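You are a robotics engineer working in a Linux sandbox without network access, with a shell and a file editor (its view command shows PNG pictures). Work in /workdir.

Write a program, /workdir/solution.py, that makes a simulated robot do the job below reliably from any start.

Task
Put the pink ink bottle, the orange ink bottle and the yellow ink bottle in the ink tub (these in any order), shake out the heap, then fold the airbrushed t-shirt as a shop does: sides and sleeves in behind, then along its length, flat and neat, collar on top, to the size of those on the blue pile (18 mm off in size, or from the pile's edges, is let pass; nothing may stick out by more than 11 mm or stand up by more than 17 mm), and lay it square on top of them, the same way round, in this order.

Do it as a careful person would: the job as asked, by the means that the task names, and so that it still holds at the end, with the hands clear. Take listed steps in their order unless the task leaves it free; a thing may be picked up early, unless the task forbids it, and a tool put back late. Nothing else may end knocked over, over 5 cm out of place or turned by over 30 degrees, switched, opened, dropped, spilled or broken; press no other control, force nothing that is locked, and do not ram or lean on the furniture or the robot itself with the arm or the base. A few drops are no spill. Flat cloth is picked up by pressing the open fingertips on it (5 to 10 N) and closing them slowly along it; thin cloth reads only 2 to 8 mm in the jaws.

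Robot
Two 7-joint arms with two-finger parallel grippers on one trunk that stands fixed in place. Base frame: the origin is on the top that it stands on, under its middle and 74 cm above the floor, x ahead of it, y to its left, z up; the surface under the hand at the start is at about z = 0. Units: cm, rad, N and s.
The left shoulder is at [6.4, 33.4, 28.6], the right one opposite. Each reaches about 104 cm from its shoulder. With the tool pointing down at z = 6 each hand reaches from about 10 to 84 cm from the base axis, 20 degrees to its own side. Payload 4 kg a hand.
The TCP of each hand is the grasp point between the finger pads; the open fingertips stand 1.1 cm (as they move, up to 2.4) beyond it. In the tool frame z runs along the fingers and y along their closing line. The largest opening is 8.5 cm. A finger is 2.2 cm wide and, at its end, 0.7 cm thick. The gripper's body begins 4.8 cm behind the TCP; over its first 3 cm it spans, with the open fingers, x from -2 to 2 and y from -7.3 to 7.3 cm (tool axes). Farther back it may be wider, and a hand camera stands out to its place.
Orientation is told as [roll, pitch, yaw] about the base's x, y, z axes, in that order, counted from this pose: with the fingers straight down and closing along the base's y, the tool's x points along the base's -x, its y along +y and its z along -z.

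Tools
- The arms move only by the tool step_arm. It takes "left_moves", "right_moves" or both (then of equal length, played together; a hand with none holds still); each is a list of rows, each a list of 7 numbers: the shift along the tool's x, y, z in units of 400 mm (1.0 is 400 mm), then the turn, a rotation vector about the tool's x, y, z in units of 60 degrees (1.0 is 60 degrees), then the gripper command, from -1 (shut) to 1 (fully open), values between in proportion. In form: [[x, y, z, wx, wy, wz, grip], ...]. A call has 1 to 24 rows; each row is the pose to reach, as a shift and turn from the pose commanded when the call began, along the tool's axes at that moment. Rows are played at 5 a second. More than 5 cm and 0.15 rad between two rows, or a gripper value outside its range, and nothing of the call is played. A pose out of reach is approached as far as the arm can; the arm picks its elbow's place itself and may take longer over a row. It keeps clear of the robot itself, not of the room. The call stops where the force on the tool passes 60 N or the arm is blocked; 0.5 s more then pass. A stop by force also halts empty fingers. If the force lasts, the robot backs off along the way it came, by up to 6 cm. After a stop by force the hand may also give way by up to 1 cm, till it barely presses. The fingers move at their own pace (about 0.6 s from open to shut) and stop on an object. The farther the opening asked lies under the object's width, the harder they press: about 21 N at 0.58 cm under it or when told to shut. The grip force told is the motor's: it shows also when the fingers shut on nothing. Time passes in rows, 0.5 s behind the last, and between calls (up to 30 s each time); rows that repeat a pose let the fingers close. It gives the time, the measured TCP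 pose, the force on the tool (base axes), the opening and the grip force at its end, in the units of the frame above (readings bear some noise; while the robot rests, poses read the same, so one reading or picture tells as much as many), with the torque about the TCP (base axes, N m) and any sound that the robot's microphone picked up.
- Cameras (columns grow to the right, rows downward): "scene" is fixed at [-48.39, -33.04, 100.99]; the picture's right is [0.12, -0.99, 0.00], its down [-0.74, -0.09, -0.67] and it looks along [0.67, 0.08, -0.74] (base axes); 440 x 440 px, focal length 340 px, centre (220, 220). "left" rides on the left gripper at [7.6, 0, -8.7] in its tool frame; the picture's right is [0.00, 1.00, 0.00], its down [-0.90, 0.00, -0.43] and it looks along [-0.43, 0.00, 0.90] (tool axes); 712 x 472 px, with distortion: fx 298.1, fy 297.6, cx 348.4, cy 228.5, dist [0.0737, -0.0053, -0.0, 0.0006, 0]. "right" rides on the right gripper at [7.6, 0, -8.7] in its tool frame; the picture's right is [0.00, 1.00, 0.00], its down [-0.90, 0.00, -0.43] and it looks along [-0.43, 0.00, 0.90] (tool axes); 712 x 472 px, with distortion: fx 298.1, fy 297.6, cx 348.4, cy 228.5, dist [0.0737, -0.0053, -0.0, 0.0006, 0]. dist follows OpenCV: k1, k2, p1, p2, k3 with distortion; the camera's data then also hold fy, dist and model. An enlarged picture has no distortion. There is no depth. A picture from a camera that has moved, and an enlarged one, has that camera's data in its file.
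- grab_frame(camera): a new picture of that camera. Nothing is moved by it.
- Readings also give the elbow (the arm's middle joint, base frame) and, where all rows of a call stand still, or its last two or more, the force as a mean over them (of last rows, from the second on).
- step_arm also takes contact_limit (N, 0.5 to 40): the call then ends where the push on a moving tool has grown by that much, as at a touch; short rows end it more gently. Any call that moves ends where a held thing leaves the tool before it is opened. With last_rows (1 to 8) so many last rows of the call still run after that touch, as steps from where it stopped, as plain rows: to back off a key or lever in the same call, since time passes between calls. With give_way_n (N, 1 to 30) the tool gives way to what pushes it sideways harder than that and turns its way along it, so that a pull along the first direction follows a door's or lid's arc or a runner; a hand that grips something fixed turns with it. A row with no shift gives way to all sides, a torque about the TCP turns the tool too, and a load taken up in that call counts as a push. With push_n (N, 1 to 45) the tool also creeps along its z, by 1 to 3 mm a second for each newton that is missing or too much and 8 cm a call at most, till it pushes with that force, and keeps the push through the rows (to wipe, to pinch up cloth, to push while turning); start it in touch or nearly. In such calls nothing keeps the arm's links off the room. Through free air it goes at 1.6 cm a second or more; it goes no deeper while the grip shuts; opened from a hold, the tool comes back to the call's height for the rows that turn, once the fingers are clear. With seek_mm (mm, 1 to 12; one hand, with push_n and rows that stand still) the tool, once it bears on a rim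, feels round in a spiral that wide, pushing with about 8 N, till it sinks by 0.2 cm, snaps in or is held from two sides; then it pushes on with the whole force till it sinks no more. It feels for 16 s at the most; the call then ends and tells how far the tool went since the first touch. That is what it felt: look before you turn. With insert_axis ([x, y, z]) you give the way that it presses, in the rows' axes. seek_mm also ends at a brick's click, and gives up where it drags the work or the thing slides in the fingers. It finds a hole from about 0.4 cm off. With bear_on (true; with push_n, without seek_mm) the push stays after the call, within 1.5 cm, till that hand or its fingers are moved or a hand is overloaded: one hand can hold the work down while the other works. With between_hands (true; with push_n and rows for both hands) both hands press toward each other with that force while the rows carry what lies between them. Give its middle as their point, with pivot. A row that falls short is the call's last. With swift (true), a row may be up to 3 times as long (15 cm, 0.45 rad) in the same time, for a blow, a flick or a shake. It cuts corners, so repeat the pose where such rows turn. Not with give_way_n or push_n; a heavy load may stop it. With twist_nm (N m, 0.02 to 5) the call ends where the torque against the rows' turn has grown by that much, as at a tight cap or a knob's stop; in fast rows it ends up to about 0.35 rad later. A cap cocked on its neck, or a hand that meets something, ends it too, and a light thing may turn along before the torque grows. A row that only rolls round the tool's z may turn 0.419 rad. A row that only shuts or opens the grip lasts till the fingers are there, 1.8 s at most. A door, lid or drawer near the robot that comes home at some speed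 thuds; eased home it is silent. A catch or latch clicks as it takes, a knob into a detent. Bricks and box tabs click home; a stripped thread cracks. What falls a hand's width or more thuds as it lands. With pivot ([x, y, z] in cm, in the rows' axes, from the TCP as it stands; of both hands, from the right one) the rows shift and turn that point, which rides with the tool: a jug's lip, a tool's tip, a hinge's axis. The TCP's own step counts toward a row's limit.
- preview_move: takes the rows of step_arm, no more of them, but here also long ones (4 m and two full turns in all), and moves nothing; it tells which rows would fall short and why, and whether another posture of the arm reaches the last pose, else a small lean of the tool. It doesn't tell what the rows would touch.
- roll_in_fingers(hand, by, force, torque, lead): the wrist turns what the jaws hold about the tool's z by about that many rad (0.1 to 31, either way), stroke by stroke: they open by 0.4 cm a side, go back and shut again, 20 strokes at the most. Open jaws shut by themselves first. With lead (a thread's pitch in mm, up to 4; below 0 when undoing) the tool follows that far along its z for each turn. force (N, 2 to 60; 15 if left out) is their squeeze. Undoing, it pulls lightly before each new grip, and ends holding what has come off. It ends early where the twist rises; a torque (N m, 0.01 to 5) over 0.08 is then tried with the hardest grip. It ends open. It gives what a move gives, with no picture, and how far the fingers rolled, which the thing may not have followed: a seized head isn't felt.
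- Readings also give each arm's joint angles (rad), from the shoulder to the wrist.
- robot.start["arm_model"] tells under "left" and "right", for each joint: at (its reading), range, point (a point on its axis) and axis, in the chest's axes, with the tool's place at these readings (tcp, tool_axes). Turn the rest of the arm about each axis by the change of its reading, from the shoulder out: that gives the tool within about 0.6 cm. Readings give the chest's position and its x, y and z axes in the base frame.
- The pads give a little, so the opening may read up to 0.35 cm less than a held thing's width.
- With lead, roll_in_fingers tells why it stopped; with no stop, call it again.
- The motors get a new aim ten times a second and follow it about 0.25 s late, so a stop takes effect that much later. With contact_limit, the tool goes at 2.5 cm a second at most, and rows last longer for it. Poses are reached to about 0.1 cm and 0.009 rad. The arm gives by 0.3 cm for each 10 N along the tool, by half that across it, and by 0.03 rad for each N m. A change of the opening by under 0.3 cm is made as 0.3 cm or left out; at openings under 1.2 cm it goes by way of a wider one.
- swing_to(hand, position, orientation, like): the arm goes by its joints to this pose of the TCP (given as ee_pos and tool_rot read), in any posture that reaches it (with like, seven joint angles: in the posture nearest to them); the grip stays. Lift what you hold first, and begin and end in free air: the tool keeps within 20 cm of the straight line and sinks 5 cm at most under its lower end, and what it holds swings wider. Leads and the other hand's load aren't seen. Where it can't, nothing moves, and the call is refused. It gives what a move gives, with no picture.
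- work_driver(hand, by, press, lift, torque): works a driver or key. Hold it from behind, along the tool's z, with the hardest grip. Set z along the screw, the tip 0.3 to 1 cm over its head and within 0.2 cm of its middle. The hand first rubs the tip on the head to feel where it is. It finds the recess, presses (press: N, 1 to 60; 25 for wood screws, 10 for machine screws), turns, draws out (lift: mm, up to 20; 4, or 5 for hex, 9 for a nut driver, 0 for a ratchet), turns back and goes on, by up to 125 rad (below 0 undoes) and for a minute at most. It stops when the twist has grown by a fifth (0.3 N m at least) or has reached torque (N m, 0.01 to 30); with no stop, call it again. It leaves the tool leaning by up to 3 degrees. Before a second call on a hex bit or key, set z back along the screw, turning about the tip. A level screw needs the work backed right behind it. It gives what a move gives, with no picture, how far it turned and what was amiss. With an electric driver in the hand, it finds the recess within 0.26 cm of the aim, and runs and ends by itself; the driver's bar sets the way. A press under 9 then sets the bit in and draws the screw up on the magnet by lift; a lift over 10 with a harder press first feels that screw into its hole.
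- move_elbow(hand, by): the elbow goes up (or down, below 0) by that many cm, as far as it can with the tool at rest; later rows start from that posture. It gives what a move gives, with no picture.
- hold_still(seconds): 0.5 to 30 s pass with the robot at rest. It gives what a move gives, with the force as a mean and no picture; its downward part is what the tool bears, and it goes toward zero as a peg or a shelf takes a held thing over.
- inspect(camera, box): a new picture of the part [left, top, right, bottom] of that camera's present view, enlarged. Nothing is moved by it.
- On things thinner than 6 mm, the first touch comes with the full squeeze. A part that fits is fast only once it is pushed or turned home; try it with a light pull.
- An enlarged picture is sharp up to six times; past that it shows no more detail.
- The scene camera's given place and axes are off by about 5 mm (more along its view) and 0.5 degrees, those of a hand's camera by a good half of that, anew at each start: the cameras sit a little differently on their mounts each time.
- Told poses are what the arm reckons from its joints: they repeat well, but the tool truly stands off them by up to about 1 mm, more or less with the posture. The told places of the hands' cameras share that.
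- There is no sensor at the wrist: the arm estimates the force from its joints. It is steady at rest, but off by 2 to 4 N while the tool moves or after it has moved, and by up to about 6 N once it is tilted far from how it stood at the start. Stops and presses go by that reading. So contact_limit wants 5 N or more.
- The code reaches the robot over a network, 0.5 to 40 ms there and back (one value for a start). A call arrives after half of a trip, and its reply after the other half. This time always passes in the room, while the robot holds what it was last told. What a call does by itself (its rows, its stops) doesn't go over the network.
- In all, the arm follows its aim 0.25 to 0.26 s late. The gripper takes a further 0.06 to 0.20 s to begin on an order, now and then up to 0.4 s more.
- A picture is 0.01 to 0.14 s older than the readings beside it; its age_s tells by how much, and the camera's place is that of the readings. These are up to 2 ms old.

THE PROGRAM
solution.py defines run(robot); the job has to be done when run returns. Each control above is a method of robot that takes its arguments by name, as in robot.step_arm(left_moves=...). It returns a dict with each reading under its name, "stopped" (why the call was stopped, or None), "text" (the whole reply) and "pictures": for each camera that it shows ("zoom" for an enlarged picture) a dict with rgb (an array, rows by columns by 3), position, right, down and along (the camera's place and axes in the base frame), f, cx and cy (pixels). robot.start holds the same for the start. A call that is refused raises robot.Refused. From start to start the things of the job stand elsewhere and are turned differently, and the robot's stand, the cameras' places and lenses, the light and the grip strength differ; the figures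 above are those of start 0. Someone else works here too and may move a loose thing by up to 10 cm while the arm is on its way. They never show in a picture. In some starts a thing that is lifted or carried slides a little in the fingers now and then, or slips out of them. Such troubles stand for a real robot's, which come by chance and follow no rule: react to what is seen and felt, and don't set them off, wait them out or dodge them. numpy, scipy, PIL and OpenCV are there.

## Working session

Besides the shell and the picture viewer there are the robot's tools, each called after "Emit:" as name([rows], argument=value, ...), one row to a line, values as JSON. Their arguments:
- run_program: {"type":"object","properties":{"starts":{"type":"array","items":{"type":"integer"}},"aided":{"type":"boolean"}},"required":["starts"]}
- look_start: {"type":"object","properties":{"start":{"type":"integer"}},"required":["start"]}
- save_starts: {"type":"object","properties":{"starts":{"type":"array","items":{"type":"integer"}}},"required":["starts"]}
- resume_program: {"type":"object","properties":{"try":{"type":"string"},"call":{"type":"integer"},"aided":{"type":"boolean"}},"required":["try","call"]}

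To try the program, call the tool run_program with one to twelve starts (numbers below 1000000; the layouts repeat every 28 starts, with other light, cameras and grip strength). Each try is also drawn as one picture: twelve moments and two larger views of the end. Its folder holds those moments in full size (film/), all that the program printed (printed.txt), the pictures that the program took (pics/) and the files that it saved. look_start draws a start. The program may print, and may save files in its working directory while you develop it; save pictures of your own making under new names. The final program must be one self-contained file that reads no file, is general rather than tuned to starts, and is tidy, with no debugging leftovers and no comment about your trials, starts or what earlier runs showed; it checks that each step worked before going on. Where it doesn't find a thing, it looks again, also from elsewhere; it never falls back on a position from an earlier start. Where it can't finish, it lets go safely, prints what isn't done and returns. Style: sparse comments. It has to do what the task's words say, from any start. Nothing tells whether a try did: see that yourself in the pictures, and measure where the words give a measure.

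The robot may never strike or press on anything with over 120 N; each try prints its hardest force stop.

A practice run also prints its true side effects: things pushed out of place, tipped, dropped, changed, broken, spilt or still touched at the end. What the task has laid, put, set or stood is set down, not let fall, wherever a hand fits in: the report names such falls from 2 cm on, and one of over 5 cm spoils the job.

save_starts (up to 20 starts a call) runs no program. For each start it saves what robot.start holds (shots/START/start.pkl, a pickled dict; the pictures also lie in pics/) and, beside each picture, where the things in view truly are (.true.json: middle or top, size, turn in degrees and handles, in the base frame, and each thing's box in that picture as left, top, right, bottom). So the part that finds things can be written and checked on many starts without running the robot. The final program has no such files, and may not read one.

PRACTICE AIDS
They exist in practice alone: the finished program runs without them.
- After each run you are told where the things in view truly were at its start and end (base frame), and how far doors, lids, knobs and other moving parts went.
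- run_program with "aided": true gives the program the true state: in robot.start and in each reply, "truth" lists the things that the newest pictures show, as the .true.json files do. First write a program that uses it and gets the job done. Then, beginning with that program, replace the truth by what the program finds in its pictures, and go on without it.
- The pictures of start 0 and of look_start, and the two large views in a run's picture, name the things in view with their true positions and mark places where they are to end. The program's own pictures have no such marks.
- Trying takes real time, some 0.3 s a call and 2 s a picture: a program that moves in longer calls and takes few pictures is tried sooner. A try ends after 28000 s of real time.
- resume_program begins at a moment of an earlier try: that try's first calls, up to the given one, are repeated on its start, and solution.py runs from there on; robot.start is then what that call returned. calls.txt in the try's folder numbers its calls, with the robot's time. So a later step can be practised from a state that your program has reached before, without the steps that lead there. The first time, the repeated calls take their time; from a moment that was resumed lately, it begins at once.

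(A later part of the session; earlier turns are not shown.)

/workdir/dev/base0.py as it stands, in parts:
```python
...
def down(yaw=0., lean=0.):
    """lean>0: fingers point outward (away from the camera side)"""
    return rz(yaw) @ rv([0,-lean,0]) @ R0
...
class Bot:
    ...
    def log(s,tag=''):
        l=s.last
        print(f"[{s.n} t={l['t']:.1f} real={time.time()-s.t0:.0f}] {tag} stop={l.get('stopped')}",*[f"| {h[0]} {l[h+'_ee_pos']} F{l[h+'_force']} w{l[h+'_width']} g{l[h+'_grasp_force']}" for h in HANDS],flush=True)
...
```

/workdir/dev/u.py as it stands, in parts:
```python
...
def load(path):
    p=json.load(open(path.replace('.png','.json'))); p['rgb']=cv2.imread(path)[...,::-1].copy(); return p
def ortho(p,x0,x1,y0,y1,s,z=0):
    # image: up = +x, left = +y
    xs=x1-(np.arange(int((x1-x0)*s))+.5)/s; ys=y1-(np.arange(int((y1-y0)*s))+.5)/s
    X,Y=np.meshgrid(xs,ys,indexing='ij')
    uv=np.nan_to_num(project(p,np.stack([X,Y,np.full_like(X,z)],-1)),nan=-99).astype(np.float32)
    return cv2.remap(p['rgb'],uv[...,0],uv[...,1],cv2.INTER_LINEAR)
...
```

View /workdir/dev/t.png

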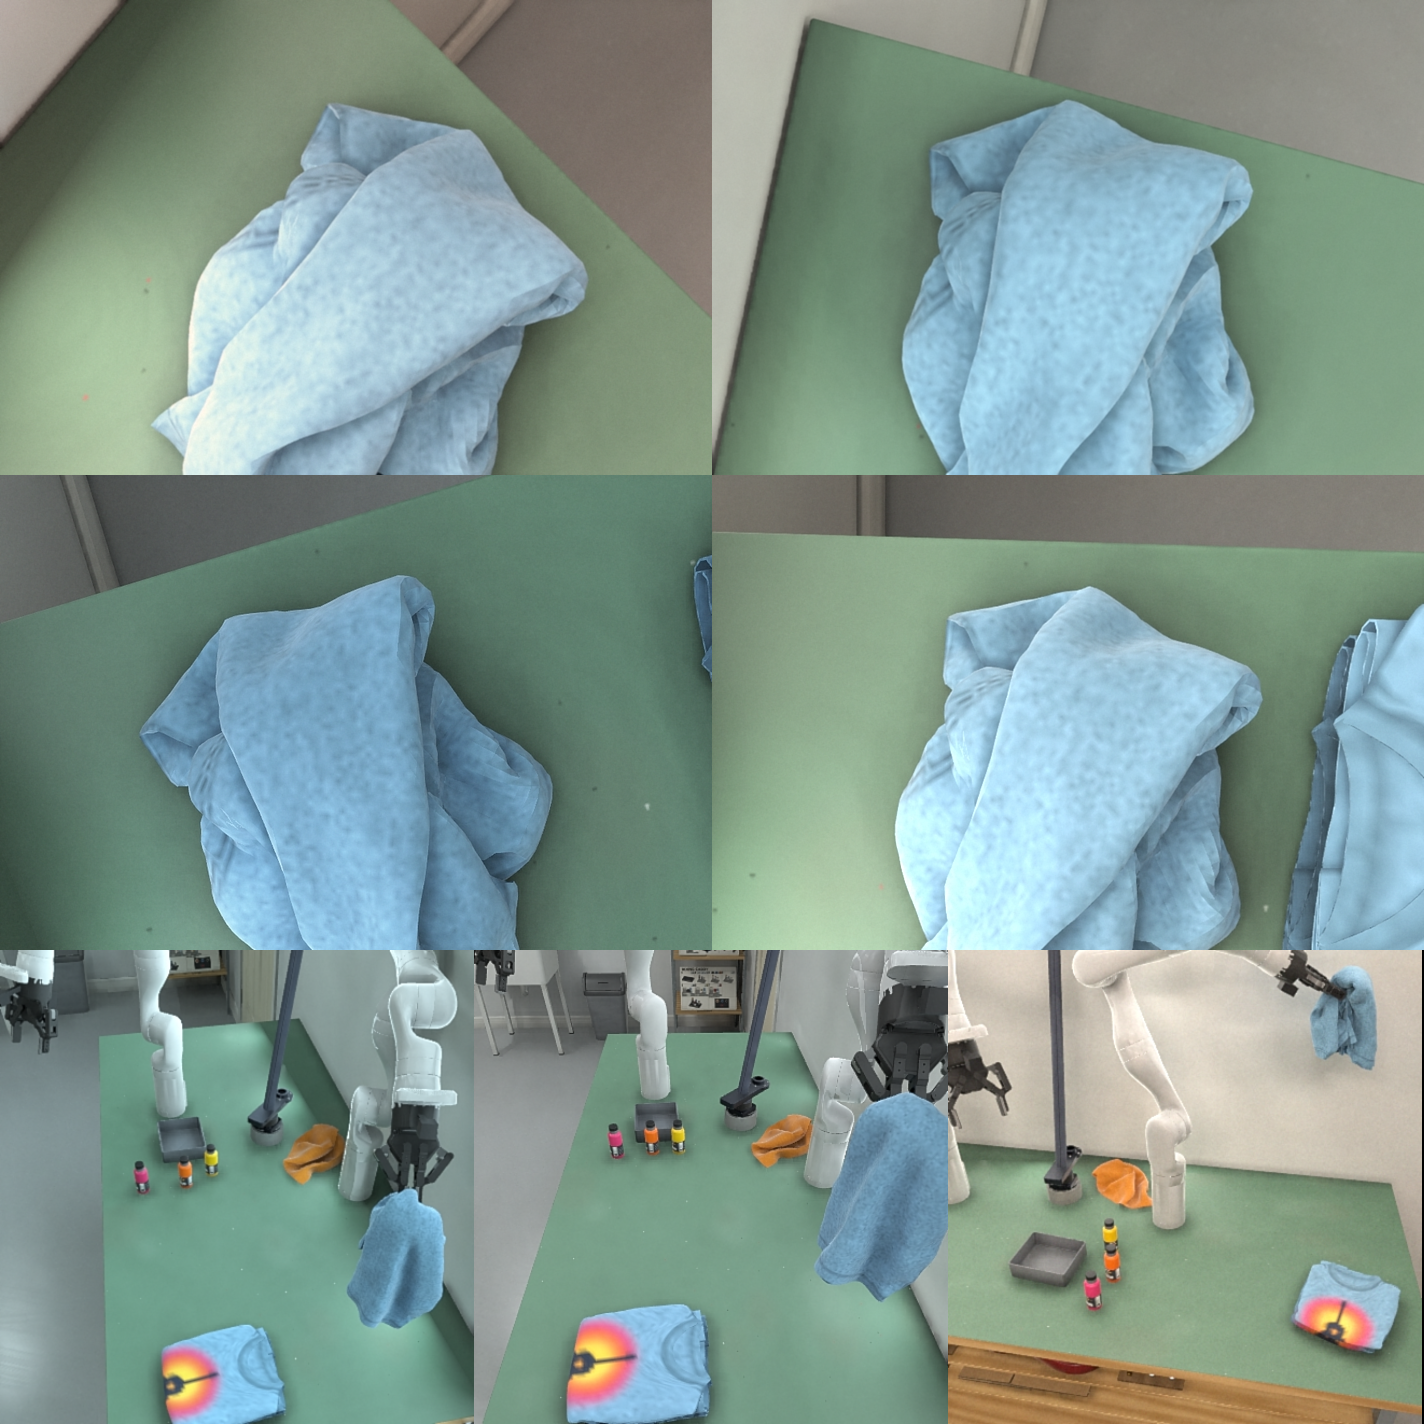

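```bash
cd /workdir; cat > dev/tab.py <<'E'
import sys; sys.path.insert(0,'dev')
from u import *
def green(rgb):
    im=cv2.GaussianBlur(rgb,(3,3),0).astype(np.float32)+4
    r,g,b=im[...,0],im[...,1],im[...,2]
    return (np.log(g/r)>0.10)&(np.log(g/b)>0.08)&(np.log(g*g/(r*b))>0.27)
B=(-110,130,-130,130,2)
out={}
ims=[]
for s in range(28):
    st=pickle.load(open(f'shots/{s}/start.pkl','rb'))
    M=0
    for c in ['scene','left','right']:
        p=dict(st['pictures'][c]); p['rgb']=green(p['rgb']).astype(np.uint8)*255
        M=M|(ortho(p,*B)>127)
    M=cv2.morphologyEx(M.astype(np.uint8),cv2.MORPH_OPEN,np.ones((5,5),np.uint8))
    n,lab,stats,_=cv2.connectedComponentsWithStats(M)
    keep=[i for i in range(1,n) if stats[i,4]>400]
    r,c=np.nonzero(np.isin(lab,keep)); P=np.stack([B[1]-(r+.5)/2,B[3]-(c+.5)/2],1).astype(np.float32)
    (cx,cy),(w,h),a=cv2.minAreaRect(P)
    if w<h: w,h,a=h,w,a+90
    a=np.radians(a); l=np.array([np.cos(a),np.sin(a)]); c0=np.array([cx,cy])
    T={x['name']:np.array(x.get('centre',x.get('top'))[:2]) for x in json.load(open(f'shots/{s}/pics/000_scene.true.json'))['things']}
    if (T['airbrushed t-shirt']-c0)@l<0: l=-l
    n=np.array([-l[1],l[0]])  # towards wall
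    o=c0+l*w/2+n*h/2
    f=lambda p:np.round([(o-p)@l,(o-p)@n]).astype(int).tolist()
    print(s,f'{w:.0f}x{h:.0f} ang {np.degrees(np.arctan2(l[1],l[0])):.0f} corner',o.round(),'L',f([6,33]),'R',f([6,-33]),'O',f([0,0]),{k[:6]:f(v) for k,v in T.items() if 'bottle' not in k},'cam',f(st['pictures']['scene']['position'][:2]))
E
python3 dev/tab.py
```

```text
0 159x80 ang -90 corner [ 71. -92.] L [125, 65] R [59, 65] O [92, 71] {'ink tu': [93, 55], 'airbru': [13, 22], 'polish': [82, 17]} cam [59, 119]
1 163x80 ang -90 corner [ 76. -99.] L [131, 70] R [65, 70] O [98, 76] {'ink tu': [93, 56], 'airbru': [21, 18], 'polish': [84, 17], 'folded': [19, 53]} cam [64, 128]
2 0x0 ang 0 corner [0. 0.] L [-6, -33] R [-6, 33] O [0, 0] {'ink tu': [-8, 12], 'airbru': [-42, -65], 'folded': [-61, -36]} cam [-95, -118]
3 146x80 ang 90 corner [-25.  98.] L [65, 31] R [131, 31] O [98, 25] {'ink tu': [91, 55], 'airbru': [13, 17], 'folded': [17, 57]} cam [115, 103]
4 144x81 ang -90 corner [ 74. -97.] L [130, 68] R [64, 68] O [97, 74] {'ink tu': [92, 56], 'airbru': [19, 19], 'polish': [82, 15], 'folded': [17, 52]} cam [66, 115]
5 161x80 ang -90 corner [ 74. -89.] L [122, 69] R [56, 68] O [89, 75] {'ink tu': [93, 55], 'airbru': [16, 27], 'polish': [84, 15], 'folded': [18, 51]} cam [42, 123]
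6 162x80 ang -91 corner [ 74. -97.] L [130, 69] R [64, 69] O [96, 75] {'ink tu': [93, 56], 'airbru': [13, 28], 'polish': [82, 16], 'folded': [15, 54]} cam [67, 137]
7 170x81 ang 45 corner [44. 87.] L [65, 10] R [112, 57] O [93, 29] {'ink tu': [91, 55], 'airbru': [13, 21], 'folded': [15, 54]} cam [-24, 46]
8 160x82 ang -90 corner [ 75. -89.] L [122, 69] R [56, 69] O [89, 75] {'ink tu': [96, 56], 'airbru': [19, 18], 'folded': [20, 56], 'polish': [84, 16]} cam [34, 161]
9 155x80 ang 45 corner [32. 95.] L [62, 25] R [109, 72] O [89, 45] {'ink tu': [94, 59], 'airbru': [18, 16], 'folded': [18, 54]} cam [88, 125]
10 147x79 ang 90 corner [-24. 100.] L [67, 30] R [133, 30] O [100, 24] {'ink tu': [96, 54], 'airbru': [15, 17], 'folded': [19, 50]} cam [122, 110]
11 162x81 ang 90 corner [-26.  98.] L [64, 32] R [130, 32] O [97, 26] {'ink tu': [94, 56], 'airbru': [18, 17], 'folded': [16, 59]} cam [13, 113]
12 151x79 ang 89 corner [-22.  98.] L [65, 29] R [131, 30] O [98, 23] {'ink tu': [92, 56], 'airbru': [15, 19]} cam [68, 112]
13 143x80 ang 90 corner [-25.  97.] L [64, 31] R [130, 31] O [97, 25] {'ink tu': [90, 55], 'airbru': [20, 18]} cam [39, 149]
14 163x80 ang 45 corner [45. 87.] L [66, 11] R [112, 57] O [93, 30] {'ink tu': [94, 56], 'airbru': [15, 25], 'folded': [17, 55]} cam [-38, 63]
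15 158x78 ang 90 corner [-24.  94.] L [61, 30] R [127, 30] O [94, 24] {'ink tu': [86, 56], 'airbru': [12, 17], 'folded': [15, 63]} cam [-5, 46]
16 146x81 ang -89 corner [ 77. -88.] L [122, 70] R [56, 70] O [89, 76] {'ink tu': [93, 55], 'airbru': [16, 19], 'polish': [83, 17]} cam [58, 162]
17 166x80 ang -90 corner [  69. -103.] L [136, 63] R [70, 63] O [103, 69] {'airbru': [21, 20], 'polish': [83, 15]} cam [-16, 84]
18 150x79 ang -90 corner [ 74. -88.] L [121, 68] R [55, 68] O [88, 74] {'ink tu': [93, 57], 'airbru': [14, 28], 'polish': [83, 15], 'folded': [19, 54]} cam [60, 127]
19 166x80 ang 46 corner [44. 86.] L [64, 10] R [112, 56] O [92, 28] {'ink tu': [90, 52], 'airbru': [16, 18], 'folded': [18, 57]} cam [-35, 49]
20 164x79 ang 90 corner [-24.  98.] L [65, 30] R [131, 30] O [98, 24] {'ink tu': [93, 53], 'airbru': [15, 28], 'folded': [15, 53]} cam [-8, 21]
21 143x78 ang 90 corner [-23.  98.] L [65, 29] R [131, 29] O [98, 23] {'ink tu': [94, 52], 'airbru': [13, 15]} cam [97, 122]
22 164x79 ang 90 corner [-24.  97.] L [64, 30] R [130, 30] O [97, 24] {'ink tu': [92, 57], 'airbru': [19, 16], 'folded': [17, 52]} cam [26, 92]
23 164x79 ang 90 corner [-24.  97.] L [64, 30] R [130, 30] O [97, 24] {'ink tu': [93, 53], 'airbru': [13, 29]} cam [-14, 39]
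24 163x81 ang 45 corner [38. 87.] L [61, 16] R [107, 62] O [88, 35] {'ink tu': [91, 56], 'airbru': [14, 21], 'folded': [19, 56]} cam [13, 118]
25 146x81 ang 89 corner [-24. 101.] L [67, 31] R [133, 32] O [101, 25] {'ink tu': [94, 58], 'airbru': [16, 27], 'folded': [18, 60]} cam [158, 107]
26 146x78 ang 90 corner [-23.  97.] L [64, 29] R [130, 29] O [97, 23] {'ink tu': [93, 52], 'airbru': [13, 18], 'folded': [17, 52]} cam [47, 109]
27 165x81 ang 46 corner [44. 87.] L [65, 10] R [112, 56] O [93, 29] {'ink tu': [94, 53], 'airbru': [16, 16]} cam [-11, 62]
```

```bash
cd /workdir
cat > dev/col.py <<'E'
import sys; sys.path.insert(0,'dev')
from u import *
import glob
def ch(rgb):
    L=np.log(cv2.GaussianBlur(rgb,(3,3),0).astype(np.float32)+6)
    return 2*L[...,1]-L[...,0]-L[...,2], L[...,2]-L[...,0]
for s in range(0,28,1):
    row=[]
    for c in ['scene','left','right']:
        p=load(f'shots/{s}/pics/000_{c}.png'); G,Bn=ch(p['rgb'])
        t=(G>0.27)&(np.abs(Bn)<0.6)
        if t.sum()<500: row.append('none'); continue
        g0,b0=np.median(G[t]),np.median(Bn[t])
        gr=(G<0.2)&(np.abs(Bn-b0)<0.25)&(p['rgb'].mean(-1)>90)
        txt=f'{c[0]} tab {g0:.2f}({np.percentile(G[t],5):.2f}) {b0:+.2f} grey {np.median(G[gr]):+.2f} {np.median(Bn[gr])-b0:+.2f}'
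        for x in json.load(open(f'shots/{s}/pics/000_{c}.true.json'))['things']:
            if x['name']=='airbrushed t-shirt' and 'box' in x:
                l,tp,r,b=x['box']; sl=np.s_[max(tp,0):b,max(l,0):r]; m=Bn[sl]>b0+0.15
                if m.sum()>100: txt+=f' shirt {np.median(G[sl][m]):+.2f} {np.median(Bn[sl][m])-b0:+.2f}'
        row.append(txt)
    if s%2==0: print(s,' | '.join(row))
E
python3 dev/col.py
```

```text
0 s tab 0.33(0.29) +0.11 grey +0.01 -0.09 shirt +0.12 +0.33 | l tab 0.36(0.31) +0.09 grey +0.06 -0.09 | r tab 0.31(0.28) -0.07 grey +0.02 -0.07 shirt +0.09 +0.31
2 s tab 0.35(0.30) +0.22 grey +0.02 -0.10 shirt +0.13 +0.31 | l tab 0.31(0.28) +0.18 grey -0.01 -0.09 shirt +0.12 +0.25 | r tab 0.35(0.31) +0.22 grey +0.02 -0.08 shirt +0.17 +0.32
4 s tab 0.36(0.31) +0.04 grey +0.02 -0.10 shirt +0.12 +0.34 | l tab 0.39(0.34) +0.05 grey +0.10 -0.10 | r tab 0.38(0.33) +0.10 grey +0.06 -0.10 shirt +0.15 +0.32
6 s tab 0.32(0.28) +0.12 grey +0.05 -0.10 shirt +0.14 +0.34 | l tab 0.35(0.31) +0.08 grey +0.10 -0.09 | r tab 0.31(0.28) +0.02 grey +0.05 -0.08 shirt +0.10 +0.31
8 s tab 0.36(0.30) +0.00 grey +0.04 -0.10 shirt +0.15 +0.36 | l tab 0.38(0.33) -0.01 grey +0.07 -0.11 shirt +0.18 +0.27 | r tab 0.41(0.36) +0.04 grey +0.08 -0.10 shirt +0.17 +0.34
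10 s tab 0.40(0.34) +0.08 grey +0.07 -0.09 shirt +0.17 +0.34 | l tab 0.40(0.36) +0.10 grey +0.04 -0.09 | r tab 0.40(0.37) +0.12 grey +0.03 -0.08
12 s tab 0.46(0.39) +0.06 grey +0.09 -0.10 shirt +0.19 +0.33 | l tab 0.43(0.38) +0.09 grey +0.06 -0.09 | r tab 0.47(0.42) +0.10 grey +0.10 -0.09
14 s tab 0.47(0.39) +0.22 grey +0.12 -0.10 shirt +0.22 +0.32 | l tab 0.40(0.35) +0.15 grey +0.05 -0.10 shirt +0.16 +0.30 | r tab 0.40(0.36) +0.09 grey +0.06 -0.10
16 s tab 0.37(0.32) +0.09 grey +0.08 -0.09 shirt +0.18 +0.33 | l tab 0.37(0.32) +0.09 grey +0.08 -0.10 | r tab 0.37(0.32) +0.06 grey +0.07 -0.09 shirt +0.15 +0.33
18 s tab 0.37(0.32) +0.03 grey +0.04 -0.10 shirt +0.14 +0.34 | l tab 0.37(0.33) +0.07 grey +0.05 -0.10 | r tab 0.36(0.31) +0.06 grey +0.03 -0.10 shirt +0.12 +0.33
20 s tab 0.40(0.31) +0.00 grey +0.04 -0.08 shirt +0.13 +0.33 | l tab 0.39(0.36) +0.00 grey +0.03 -0.09 | r tab 0.38(0.34) +0.04 grey +0.02 -0.08
22 s tab 0.40(0.34) +0.09 grey +0.06 -0.11 shirt +0.15 +0.34 | l tab 0.38(0.34) +0.00 grey +0.04 -0.10 | r tab 0.38(0.34) +0.08 grey +0.03 -0.10
24 s tab 0.33(0.29) +0.18 grey +0.00 -0.13 shirt +0.11 +0.30 | l tab 0.33(0.30) +0.14 grey -0.01 -0.11 shirt +0.11 +0.32 | r tab 0.29(0.27) +0.14 grey -0.03 -0.10
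26 s tab 0.47(0.38) +0.06 grey +0.10 -0.09 shirt +0.21 +0.34 | l tab 0.42(0.36) -0.02 grey +0.06 -0.08 | r tab 0.43(0.38) +0.02 grey +0.06 -0.08
```

```bash
mkdir -p /workdir/src; cd /workdir/src; cat > p1_geom.py <<'E'
"""Tidy the ink bottles away, shake out the t-shirt, fold it and lay it on the pile.

Lengths are in cm, angles in rad, all in the base frame. A hand's state is the vector
[x, y, z, yaw, lean x, lean y, opening]: yaw is where the camera side faces, lean is
the tilt of the fingers from straight down.
"""
import cv2
import numpy as np
from scipy import ndimage, optimize
from scipy.spatial.transform import Rotation

HANDS = ('left', 'right')
OTHER = {'left': 'right', 'right': 'left'}
SHOULDER = {'left': np.array([6., 33., 28.58]), 'right': np.array([6., -33., 28.58])}
JOINT_SIGN = {'left': np.array([-1, 1, 1, 1, 1, 1, 1]), 'right': np.array([1, 1, -1, 1, -1, 1, -1])}
UPPER_ARM, FOREARM, WRIST_TO_TCP = 42.08, 31.43, 30.95
OPEN = 8.5
CAMERA_AT = np.array([7.6, 0., -8.7])
CAMERA_AXES = np.array([[0., 1., 0.], [-.903, 0., -.43], [-.43, 0., .903]])
MAST = np.array([[-.5 - .266 * (z - 12), 0., z, 2.8] for z in range(12, 80, 5)] + [[-14., 0., 88., 11.]])


class Failed(Exception):
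    """A step that cannot be completed."""


# ---------------------------------------------------------------- geometry

def norm(v):
    return np.linalg.norm(v, axis=-1)


def unit(v):
    v = np.asarray(v, float)
    return v / (norm(v)[..., None] + 1e-9)


def wrap(a):
    return (a + np.pi) % (2 * np.pi) - np.pi


def heading(a):
    return np.stack([np.cos(a), np.sin(a)], -1)


def angle(v):
    v = np.asarray(v)
    return np.arctan2(v[..., 1], v[..., 0])


def perp(v):
    v = np.asarray(v)
    return np.stack([-v[..., 1], v[..., 0]], -1)


def at_height(xy, z):
    xy = np.asarray(xy, float)[..., :2]
    return np.concatenate([xy, np.broadcast_to(z, xy.shape[:-1])[..., None]], -1)


def product(*ranges):
    return np.stack(np.meshgrid(*ranges, indexing='ij'), -1).reshape(-1, len(ranges)).astype(float)


def to_world(frame, local):
    """Points given in a frame [x, y, angle], in the base frame."""
    frame, local = np.asarray(frame, float), np.asarray(local, float)
    e = heading(frame[..., 2])
    return frame[..., :2] + local[..., :1] * e + local[..., 1:2] * perp(e)


def to_local(frame, points):
    frame = np.asarray(frame, float)
    e, d = heading(frame[..., 2]), np.asarray(points, float)[..., :2] - frame[..., :2]
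    return np.stack([(d * e).sum(-1), (d * perp(e)).sum(-1)], -1)


def rot(x, y, z):
    v = np.stack(np.broadcast_arrays(x, y, z), -1).astype(float)
    return Rotation.from_rotvec(v.reshape(-1, 3)).as_matrix().reshape(v.shape[:-1] + (3, 3))


def state(xy, z, yaw, lean=(0., 0.), opening=OPEN):
    xy, lean = np.asarray(xy, float), np.asarray(lean, float)
    return np.stack(np.broadcast_arrays(xy[..., 0], xy[..., 1], z, yaw, lean[..., 0], lean[..., 1], opening),
                    -1).astype(float)


def changed(s, shift=(0., 0., 0.), z=None, opening=None):
    s = np.array(s, float)
    s[..., :len(shift)] += shift
    if z is not None:
        s[..., 2] = z
    if opening is not None:
        s[..., 6] = opening
    return s


def tool_axes(s):
    return rot(s[..., 5], -s[..., 4], 0) @ rot(0, 0, s[..., 3]) * [1, -1, -1]


def azimuth(hand, xy):
    return angle(np.asarray(xy)[..., :2] - SHOULDER[hand][:2])


def tip_length(opening):
    """How far the fingertips stand beyond the TCP."""
    return 2.4 - 1.3 * (np.maximum(np.asarray(opening) - 1., 0) / 7.5) ** 2.15


# ---------------------------------------------------------------- the arms and the room

HAND_BALLS = np.array([  # x, y, share of the opening added to y, z, radius (tool frame)
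    [0, 0, 0, -31, 6.], [0, 0, 0, -24, 4.9], [0, 0, 0, -18, 4.7], [0, 0, 0, -12, 4.2], [0, 0, 0, -8.5, 3.6],
    [5.5, 3, 0, -17, 2.4], [5.5, -3, 0, -17, 2.4], [7.4, 0, 0, -10, 2.8],
    [0, 3.6, .18, -7, 2.2], [0, -3.6, -.18, -7, 2.2], [0, 1.3, .5, -3, 1.4], [0, -1.3, -.5, -3, 1.4],
    [0, .4, .5, .3, 1.], [0, -.4, -.5, .3, 1.]])
BALL_RADII = np.r_[7.5, 7., 7., 7., 7.8, 6., 5.5, 5.5, HAND_BALLS[:, 4]]


def posture(hand, s):
    """Elbow-up joint angles, the centres of the balls that fill the arm, and the slack to its limits."""
    shoulder, axes = SHOULDER[hand], tool_axes(s)
    wrist = s[..., :3] - WRIST_TO_TCP * axes[..., 2]
    v = wrist - shoulder
    reach = norm(v)
    q1 = angle(v)
    q4 = np.arccos(np.clip((reach ** 2 - UPPER_ARM ** 2 - FOREARM ** 2) / (2 * UPPER_ARM * FOREARM), -1, 1))
    q2 = np.arctan2(norm(v[..., :2]), v[..., 2]) - np.arctan2(FOREARM * np.sin(q4), UPPER_ARM + FOREARM * np.cos(q4))
    m = rot(0, -q2 - q4, 0) @ rot(0, 0, -q1) @ axes
    q5, q6 = angle(m[..., :2, 2]), np.arccos(np.clip(m[..., 2, 2], -1, 1))
    q7 = np.arctan2(-m[..., 2, 1], m[..., 2, 0])
    elbow = shoulder + UPPER_ARM * at_height(heading(q1) * np.sin(q2)[..., None], np.cos(q2))
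    local = np.stack(np.broadcast_arrays(HAND_BALLS[:, 0], HAND_BALLS[:, 1] + HAND_BALLS[:, 2] * s[..., 6:],
                                         HAND_BALLS[:, 3]), -1)
    balls = np.concatenate([
        shoulder + (elbow - shoulder)[..., None, :] * np.linspace(0, 1, 5)[:, None],
        elbow[..., None, :] + (wrist - elbow)[..., None, :] * np.array([.25, .5, .75])[:, None],
        s[..., None, :3] + local @ np.swapaxes(axes, -1, -2)], -2)
    wound = np.abs(s[..., 3] - q1)
    joints = np.min([2.7 - np.abs(q1), 2.1 - q2, 2.3 - np.abs(q5), 2. - q6, q6 - .2, 2.85 - np.abs(q7), 3.3 - wound], 0)
    slack = np.min([1.5 * (72.8 - reach), 1.5 * (reach - 25.), norm(v[..., :2]) - 12., 25 * joints], 0)
    return np.stack([q1, q2, 0 * q1, q4, q5, q6, q7], -1) * JOINT_SIGN[hand], balls, slack


def arm_gap(balls, other):
    gap = norm(balls[..., :, None, :] - other[..., None, :, :]) - BALL_RADII[:, None] - BALL_RADII
    return gap.min((-1, -2)) - 2.5


class Block:
    """An upright prism on the bench: a rectangle with rounded corners, and a height."""

    def __init__(self, frame, size, height, radius=0.):
        self.frame, self.size = np.array(frame, float), np.array(size, float)
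        self.height, self.radius = height, radius

    @property
    def xy(self):
        return self.frame[:2]

    def distance(self, xy):
        d = np.abs(to_local(self.frame, xy)) - self.size / 2
        return norm(np.maximum(d, 0)) + np.minimum(d.max(-1), 0) - self.radius

    def corners(self):
        return to_world(self.frame, np.array([[1, 1], [-1, 1], [-1, -1], [1, -1]]) * (self.size / 2 + self.radius))


class Room:
    """The bench, the walls along it and whatever stands on it."""

    def __init__(self, bench, walls):
        self.bench, self.walls = bench, walls
        self.things = {'mast': Block([-2, 0, 0], [12, 2], 12.5, 3.5)}
        for hand in HANDS:
            self.things[hand] = Block([*SHOULDER[hand][:2], 0], [0, 0], 28., 5.2)

    def wall_gap(self, xy):
        across = to_local(self.bench.frame, xy)[..., 1]
        return np.min([self.bench.size[1] / 2 - side * across for side in self.walls], 0)

    def free(self, xy, overhang=0., ignore=()):
        """How far a point on the bench is from everything that cloth should not lie on."""
        gaps = [thing.distance(xy) for name, thing in self.things.items() if name not in ignore]
        return np.min(gaps + [self.wall_gap(xy), overhang - self.bench.distance(xy)], 0)

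    def margin(self, hand, s, other=None, ignore=()):
        """The least of the arm's slack to its limits and its clearance from the room and the other arm."""
        _, balls, slack = posture(hand, s)
        gaps = [slack, (self.wall_gap(balls[..., 3:, :]) - BALL_RADII[3:]).min(-1) - .7,
                3 * (balls[..., :-4, 2] - BALL_RADII[:-4]).min(-1)]
        low, radii = balls[..., 5:, :], BALL_RADII[5:]
        for name, thing in self.things.items():
            if name not in ignore:
                side, above = thing.distance(low), low[..., 2] - thing.height
                gap = np.hypot(np.maximum(side, 0), np.maximum(above, 0)) - radii
                gaps.append(gap.min(-1) - 1. if thing.height > 12 else 2 * gap.min(-1))
        flat = balls[..., 3:, :]
        nearest = np.clip((flat - MAST[0, :3]) @ unit(MAST[-2, :3] - MAST[0, :3]), 0, 70)[..., None]
        pole = norm(flat - MAST[0, :3] - nearest * unit(MAST[-2, :3] - MAST[0, :3])) - MAST[0, 3]
        gaps.append((np.minimum(pole, norm(flat - MAST[-1, :3]) - MAST[-1, 3]) - BALL_RADII[3:]).min(-1) - 1.5)
        gaps.append((norm(flat - SHOULDER[OTHER[hand]]) - BALL_RADII[3:]).min(-1) - 9.)
        if other is not None:
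            gaps.append(arm_gap(balls, posture(OTHER[hand], other)[1]))
        return np.min(gaps, 0)


def subdivide(keys, step=4.6, turn=.135):
    """Rows that lead through the key states of one or both hands, in step with each other."""
    keys = {hand: np.asarray(k, float) for hand, k in keys.items()}
    counts = 1
    for k in keys.values():
        d = np.diff(k, axis=0)
        spin = np.hypot(d[:, 3], norm(d[:, 4:6])) + .3 * np.abs(d[:, 3]) * norm(k[1:, 4:6]).clip(0, 1) * (norm(d[:, 4:6]) > 0)
        counts = np.maximum(counts, np.ceil(np.maximum(norm(d[:, :3]) / step, spin / turn) - 1e-6).astype(int))
    return {hand: np.concatenate([np.linspace(a, b, n + 1)[1:] for a, b, n in zip(k, k[1:], counts)])
            for hand, k in keys.items()}


def arc(hand, a, b, radius=None, n=7):
    """Key states from a to b that swing round the shoulder."""
    centre, t = SHOULDER[hand][:2], np.linspace(0, 1, n)
    az = np.linspace(azimuth(hand, a), azimuth(hand, b), n)
    r = np.linspace(norm(a[:2] - centre), norm(b[:2] - centre), n)
    if radius is not None:
        r += (radius - r) * np.minimum(1, 3 * np.minimum(t, 1 - t))
    keys = np.linspace(a, b, n)
    keys[:, :2] = centre + r[:, None] * heading(az)
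    lean = np.linspace(to_local([0, 0, az[0]], a[4:6]), to_local([0, 0, az[-1]], b[4:6]), n)
    keys[:, 4:6] = lean[:, :1] * heading(az) + lean[:, 1:] * perp(heading(az))
    return keys


LEANS = product(np.arange(-.45, 1.55, .15), [-.5, -.25, 0., .25, .5])


def fit_leans(room, hand, keys, fixed=(0,), other=None, ignore=()):
    """The keys with the least and smoothest leans that keep the arm clear and in reach, and their cost."""
    keys = np.asarray(keys, float)
    out = heading(azimuth(hand, keys))[:, None]
    options = np.repeat(keys[:, None], len(LEANS), 1)
    options[..., 4:6] = LEANS[:, :1] * out + LEANS[:, 1:] * perp(out)
    for i in fixed:
        options[i] = keys[i]
    margin = room.margin(hand, options, None if other is None else np.broadcast_to(other, keys.shape)[:, None], ignore)
    cost = norm(options[..., 4:6]) ** 2 + .12 * np.maximum(5 - margin, 0) ** 2
    total, links = cost[0], []
    for i in range(1, len(keys)):
        length = max(norm(keys[i, :3] - keys[i - 1, :3]), 1.)
        step = total[:, None] + 40 / length * norm(options[i - 1, :, None, 4:6] - options[i, None, :, 4:6]) ** 2
        links.append(step.argmin(0))
        total = step.min(0) + cost[i]
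    chosen = [total.argmin()]
    for link in links[::-1]:
        chosen.append(link[chosen[-1]])
    return options[np.arange(len(keys)), chosen[::-1]], total.min()

E
cat > p2_vision.py <<'E'

# ---------------------------------------------------------------- pictures

class View:
    """A picture with its camera; colours are told relative to the green of the bench."""

    def __init__(self, picture, hand=None, bench_colour=None):
        self.rgb = np.asarray(picture['rgb'])
        self.position = np.array(picture['position'], float)
        self.axes = np.array([picture[k] for k in ('right', 'down', 'along')], float)
        self.focal = np.array([picture['f'], picture.get('fy') or picture['f']])
        self.centre = np.array([picture['cx'], picture['cy']])
        self.dist = np.zeros(5) if picture.get('dist') is None else np.array(picture['dist'], float)
        self.hand, self.hiders = hand, np.zeros((0, 4))
        log = np.log(cv2.GaussianBlur(self.rgb.astype(np.float32), (0, 0), .8) + 6)
        self.light = log.mean(-1)
        colour = np.stack([2 * log[..., 1] - log[..., 0] - log[..., 2], log[..., 2] - log[..., 0]], -1)
        self.bench_colour = self._bench_colour(colour, bench_colour)
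        self.green, self.blue = np.moveaxis(colour - self.bench_colour, -1, 0)

    def _bench_colour(self, colour, known):
        colour = colour[::3, ::3][self.light[::3, ::3] > 3.9]
        estimate = known
        if known is None:
            greenish = colour[(colour[:, 0] > .24) & (np.abs(colour[:, 1] - .08) < .28)]
            estimate = np.median(greenish, 0) if len(greenish) > 300 else np.array([.37, .08])
        for _ in range(3):
            near = colour[norm(colour - estimate) < .11]
            if len(near) > 800:
                estimate = np.median(near, 0)
        return estimate

    def pixel(self, points):
        d = (np.asarray(points, float) - self.position) @ self.axes.T
        xy = d[..., :2] / np.maximum(d[..., 2:], 1e-3)
        r2 = np.minimum((xy ** 2).sum(-1, keepdims=True), 4)
        xy = xy * (1 + self.dist[0] * r2 + self.dist[1] * r2 ** 2)
        return np.clip(xy * self.focal + self.centre, -9999, 9999)

    def ray(self, pixels):
        seen = (np.asarray(pixels, float) - self.centre) / self.focal
        xy = seen
        for _ in range(8):
            r2 = (xy ** 2).sum(-1, keepdims=True)
            xy = seen / (1 + self.dist[0] * r2 + self.dist[1] * r2 ** 2)
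        return unit(at_height(xy, 1.) @ self.axes)

    def ground(self, pixels, z=0.):
        ray = self.ray(pixels)
        return self.position[:2] + ray[..., :2] * (z - self.position[2]) / np.minimum(ray[..., 2:], -1e-3)

    def sample(self, layer, points):
        uv = self.pixel(points).astype(np.float32)
        values = ndimage.map_coordinates(np.asarray(layer, np.float32), [uv[..., 1], uv[..., 0]], order=1)
        return values

    def sees(self, points):
        points = np.asarray(points, float)
        uv = self.pixel(points)
        seen = ((uv >= 1) & (uv <= np.array(self.rgb.shape[1::-1]) - 2)).all(-1)
        d = points - self.position
        if self.hand:
            seen &= past_fingers(d @ self.axes.T)
        length = norm(d)
        for *centre, radius in self.hiders:
            offset = np.array(centre) - self.position
            along = np.clip(d @ offset / length, 0, length)
            seen &= offset @ offset - 2 * along * (d @ offset) / length + along ** 2 > radius ** 2
        return seen

    def bench(self):
        return (np.abs(self.green) < .15) & (np.abs(self.blue) < .15)

    def shirt_blue(self):
        return (self.blue - .3 * self.green > .19) & (self.blue > .1) & (self.green > -.6)

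    def warm(self):
        return self.blue < -.42

    def pink(self):
        return self.green < -.7

    def grey(self):
        return (np.abs(self.green + .35) < .18) & (np.abs(self.blue + .09) < .16)


def past_fingers(d):
    """Whether directions in a hand camera's axes pass the open gripper."""
    x, y = np.abs(d[..., 0]) / np.maximum(d[..., 2], 1e-3), d[..., 1] / np.maximum(d[..., 2], 1e-3)
    return (d[..., 2] > 0) & ((y < .12) | ((x < .29) & (y < .55)) | ((x > .7) & (y < .36)))


class Grid:
    """A top-down raster of part of the bench."""

    def __init__(self, points, border, cell):
        points = np.asarray(points, float).reshape(-1, 2)
        self.origin, self.cell = points.min(0) - border, cell
        rows, columns = np.ceil((np.ptp(points, axis=0) + 2 * border) / cell).astype(int)
        self.xy = self.origin + cell * product(range(rows), range(columns)).reshape(rows, columns, 2)

    def sample(self, layer, xy, outside=0.):
        index = (np.asarray(xy, float)[..., :2] - self.origin) / self.cell
        flat = index.reshape(-1, 2).T
        return ndimage.map_coordinates(np.asarray(layer, np.float32), flat, order=1, cval=outside).reshape(index.shape[:-1])

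    def blend(self, views, layer_of, z=0.):
        """The views' layers merged at height z, steep and sharp views first, and where any of them sees."""
        points = at_height(self.xy, z)
        total, weight = 0., 0.
        for view in views:
            d = view.position - points
            w = view.sees(points) * (view.focal[0] / 5 / norm(d) * (d[..., 2] / norm(d)) ** 2) ** 4
            total, weight = total + w * view.sample(layer_of(view), points), weight + w
        return total / np.maximum(weight, 1e-12), weight > 0

    def disc(self, radius):
        size = 2 * int(round(radius / self.cell)) + 1
        return cv2.getStructuringElement(cv2.MORPH_ELLIPSE, (size, size))

    def opened(self, mask, radius):
        return cv2.morphologyEx(mask.astype(np.uint8), cv2.MORPH_OPEN, self.disc(radius)) > 0

    def closed(self, mask, radius):
        return cv2.morphologyEx(mask.astype(np.uint8), cv2.MORPH_CLOSE, self.disc(radius)) > 0

    def parts(self, mask, least):
        """The connected parts of at least that area, largest first."""
        labels, _ = ndimage.label(mask)
        areas = np.bincount(labels.ravel())[1:] * self.cell ** 2
        return [labels == i + 1 for i in np.argsort(-areas) if areas[i] >= least]

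    def area(self, mask):
        return mask.sum() * self.cell ** 2

    def outline(self, mask):
        contours, _ = cv2.findContours(mask.astype(np.uint8), cv2.RETR_EXTERNAL, cv2.CHAIN_APPROX_NONE)
        return self.origin + self.cell * max(contours, key=len)[:, 0, ::-1]

    def depth(self, mask):
        """Signed distance from the mask's edge, positive inside."""
        return self.cell * (ndimage.distance_transform_edt(mask) - ndimage.distance_transform_edt(~mask) + .5 - mask)


def block_round(points, height):
    """The smallest rectangle round the points, its first axis the longer one."""
    centre, size, turn = cv2.minAreaRect(np.asarray(points, np.float32))
    if size[0] < size[1]:
        size, turn = size[::-1], turn + 90
    return Block([*centre, np.radians(turn)], size, height)


def find_bench(views):
    """The bench's top, and the long sides of it that may have a wall."""
    grid = Grid([[-110, -130], [130, 130]], 0, .5)
    green, seen = grid.blend(views, View.bench)
    parts = grid.parts(grid.opened(green > .5, 1.5), 300)
    if not parts:
        raise Failed('the bench is not in sight')
    bench = block_round(np.concatenate([grid.outline(part) for part in parts]), 0.)
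    shade = {}
    for side in (-1, 1):
        along = np.arange(-bench.size[0] / 2 + 5, bench.size[0] / 2 - 5)
        rim, inner = (at_height(to_world(bench.frame, product(along, [side * (bench.size[1] / 2 - inset)])), 0.)
                      for inset in (2., 16.))
        view = views[0]
        good = view.sees(rim) & view.sees(inner) & (view.sample(view.bench(), rim) > .5) & (view.sample(view.bench(), inner) > .5)
        darker = (view.sample(view.light, inner) - view.sample(view.light, rim))[good]
        shade[side] = np.median(darker) if len(darker) > 10 else 0.
        if side * to_local(bench.frame, view.position)[1] > bench.size[1] / 2 + 3:
            shade[side] = -1.
    return bench, [side for side in shade if shade[side] > shade[-side] - .04], shade

E
cd /workdir; cat > dev/t_bench.py <<'E'
import pickle,time
exec(open('src/p1_geom.py').read()+open('src/p2_vision.py').read())
for s in range(28):
    st=pickle.load(open(f'shots/{s}/start.pkl','rb'))
    V=[View(st['pictures'][c],None if c=='scene' else c) for c in ('scene','left','right')]
    t=time.time(); b,w,sh=find_bench(V)
    r=Room(b,w)
    print(s,b.size.round(1),np.degrees(b.frame[2]).round(1),w,{k:round(float(v),2) for k,v in sh.items()},r.wall_gap(SHOULDER['left']).round(1),r.wall_gap(SHOULDER['right']).round(1),round(time.time()-t,2))
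E
python3 dev/t_bench.py
```

```text
0 [160.5  80.5] 90.0 [-1] {-1: 0.43, 1: -1.0} 65.0 65.0 0.41
1 [163.2  79.7] 89.7 [-1] {-1: 0.52, 1: -1.0} 70.6 70.2 0.39
2 [167.2  81.7] 45.3 [1] {-1: -0.02, 1: 0.67} 25.6 72.0 0.35
3 [145.  80.] 90.0 [1] {-1: -1.0, 1: 0.43} 31.0 31.0 0.4
4 [144.5  81. ] 90.0 [-1] {-1: 0.76, 1: -1.0} 68.5 68.5 0.32
5 [161.   80.5] 90.0 [-1] {-1: 0.1, 1: -1.0} 68.5 68.5 0.37
6 [163.6  80.5] 89.2 [-1] {-1: 0.65, 1: -1.0} 70.2 69.3 0.36
7 [169.8  81.3] 45.3 [1] {-1: -0.03, 1: 0.34} 10.4 56.8 0.4
8 [161.5  82. ] 90.0 [-1] {-1: 0.0, 1: -1.0} 69.0 69.0 0.37
9 [151.7  79.7] 45.6 [1] {-1: -1.0, 1: 0.37} 25.6 71.7 0.39
10 [147.5  80. ] 90.0 [1] {-1: -1.0, 1: 0.43} 31.0 31.0 0.52
11 [161.5  82. ] 90.0 [1] {-1: -1.0, 1: 0.49} 32.5 32.5 0.32
12 [150.5  78.9] 89.6 [1] {-1: -1.0, 1: 0.38} 29.3 29.8 0.27
13 [143.5  80.5] 90.0 [1] {-1: -1.0, 1: 0.32} 31.5 31.5 0.33
14 [162.7  79.8] 45.1 [1] {-1: -0.0, 1: 0.54} 10.5 57.0 0.3
15 [158.5  79. ] 90.0 [1] {-1: -0.02, 1: 0.42} 30.0 30.0 0.35
16 [146.   80.5] 90.0 [-1] {-1: 0.83, 1: -1.0} 70.0 70.0 0.29
17 [167.  80.] 90.0 [-1] {-1: 0.56, 1: -1.0} 63.5 63.5 0.26
18 [151.  80.] 90.0 [-1] {-1: 0.64, 1: -1.0} 68.5 68.5 0.34
19 [165.4  79.9] 45.7 [-1, 1] {-1: -0.03, 1: 0.0} 9.6 24.2 0.32
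20 [163.8  79.4] 90.2 [1] {-1: 0.02, 1: 0.91} 30.2 30.0 0.36
21 [143.  79.] 90.0 [1] {-1: -1.0, 1: 0.51} 29.5 29.5 0.33
22 [165.   79.5] 90.0 [1] {-1: -1.0, 1: 0.56} 30.5 30.5 0.33
23 [164.9  80. ] 90.2 [1] {-1: -0.01, 1: 0.66} 30.3 30.1 0.27
24 [164.   79.6] 45.4 [1] {-1: -1.0, 1: 0.42} 15.2 61.5 0.35
25 [145.8  80.8] 89.6 [1] {-1: -1.0, 1: 0.32} 31.3 31.7 0.35
26 [145.  78.] 90.0 [1] {-1: -1.0, 1: 0.39} 29.0 29.0 0.39
27 [164.7  80.9] 45.5 [1] {-1: 0.07, 1: 0.67} 10.5 56.8 0.36
```

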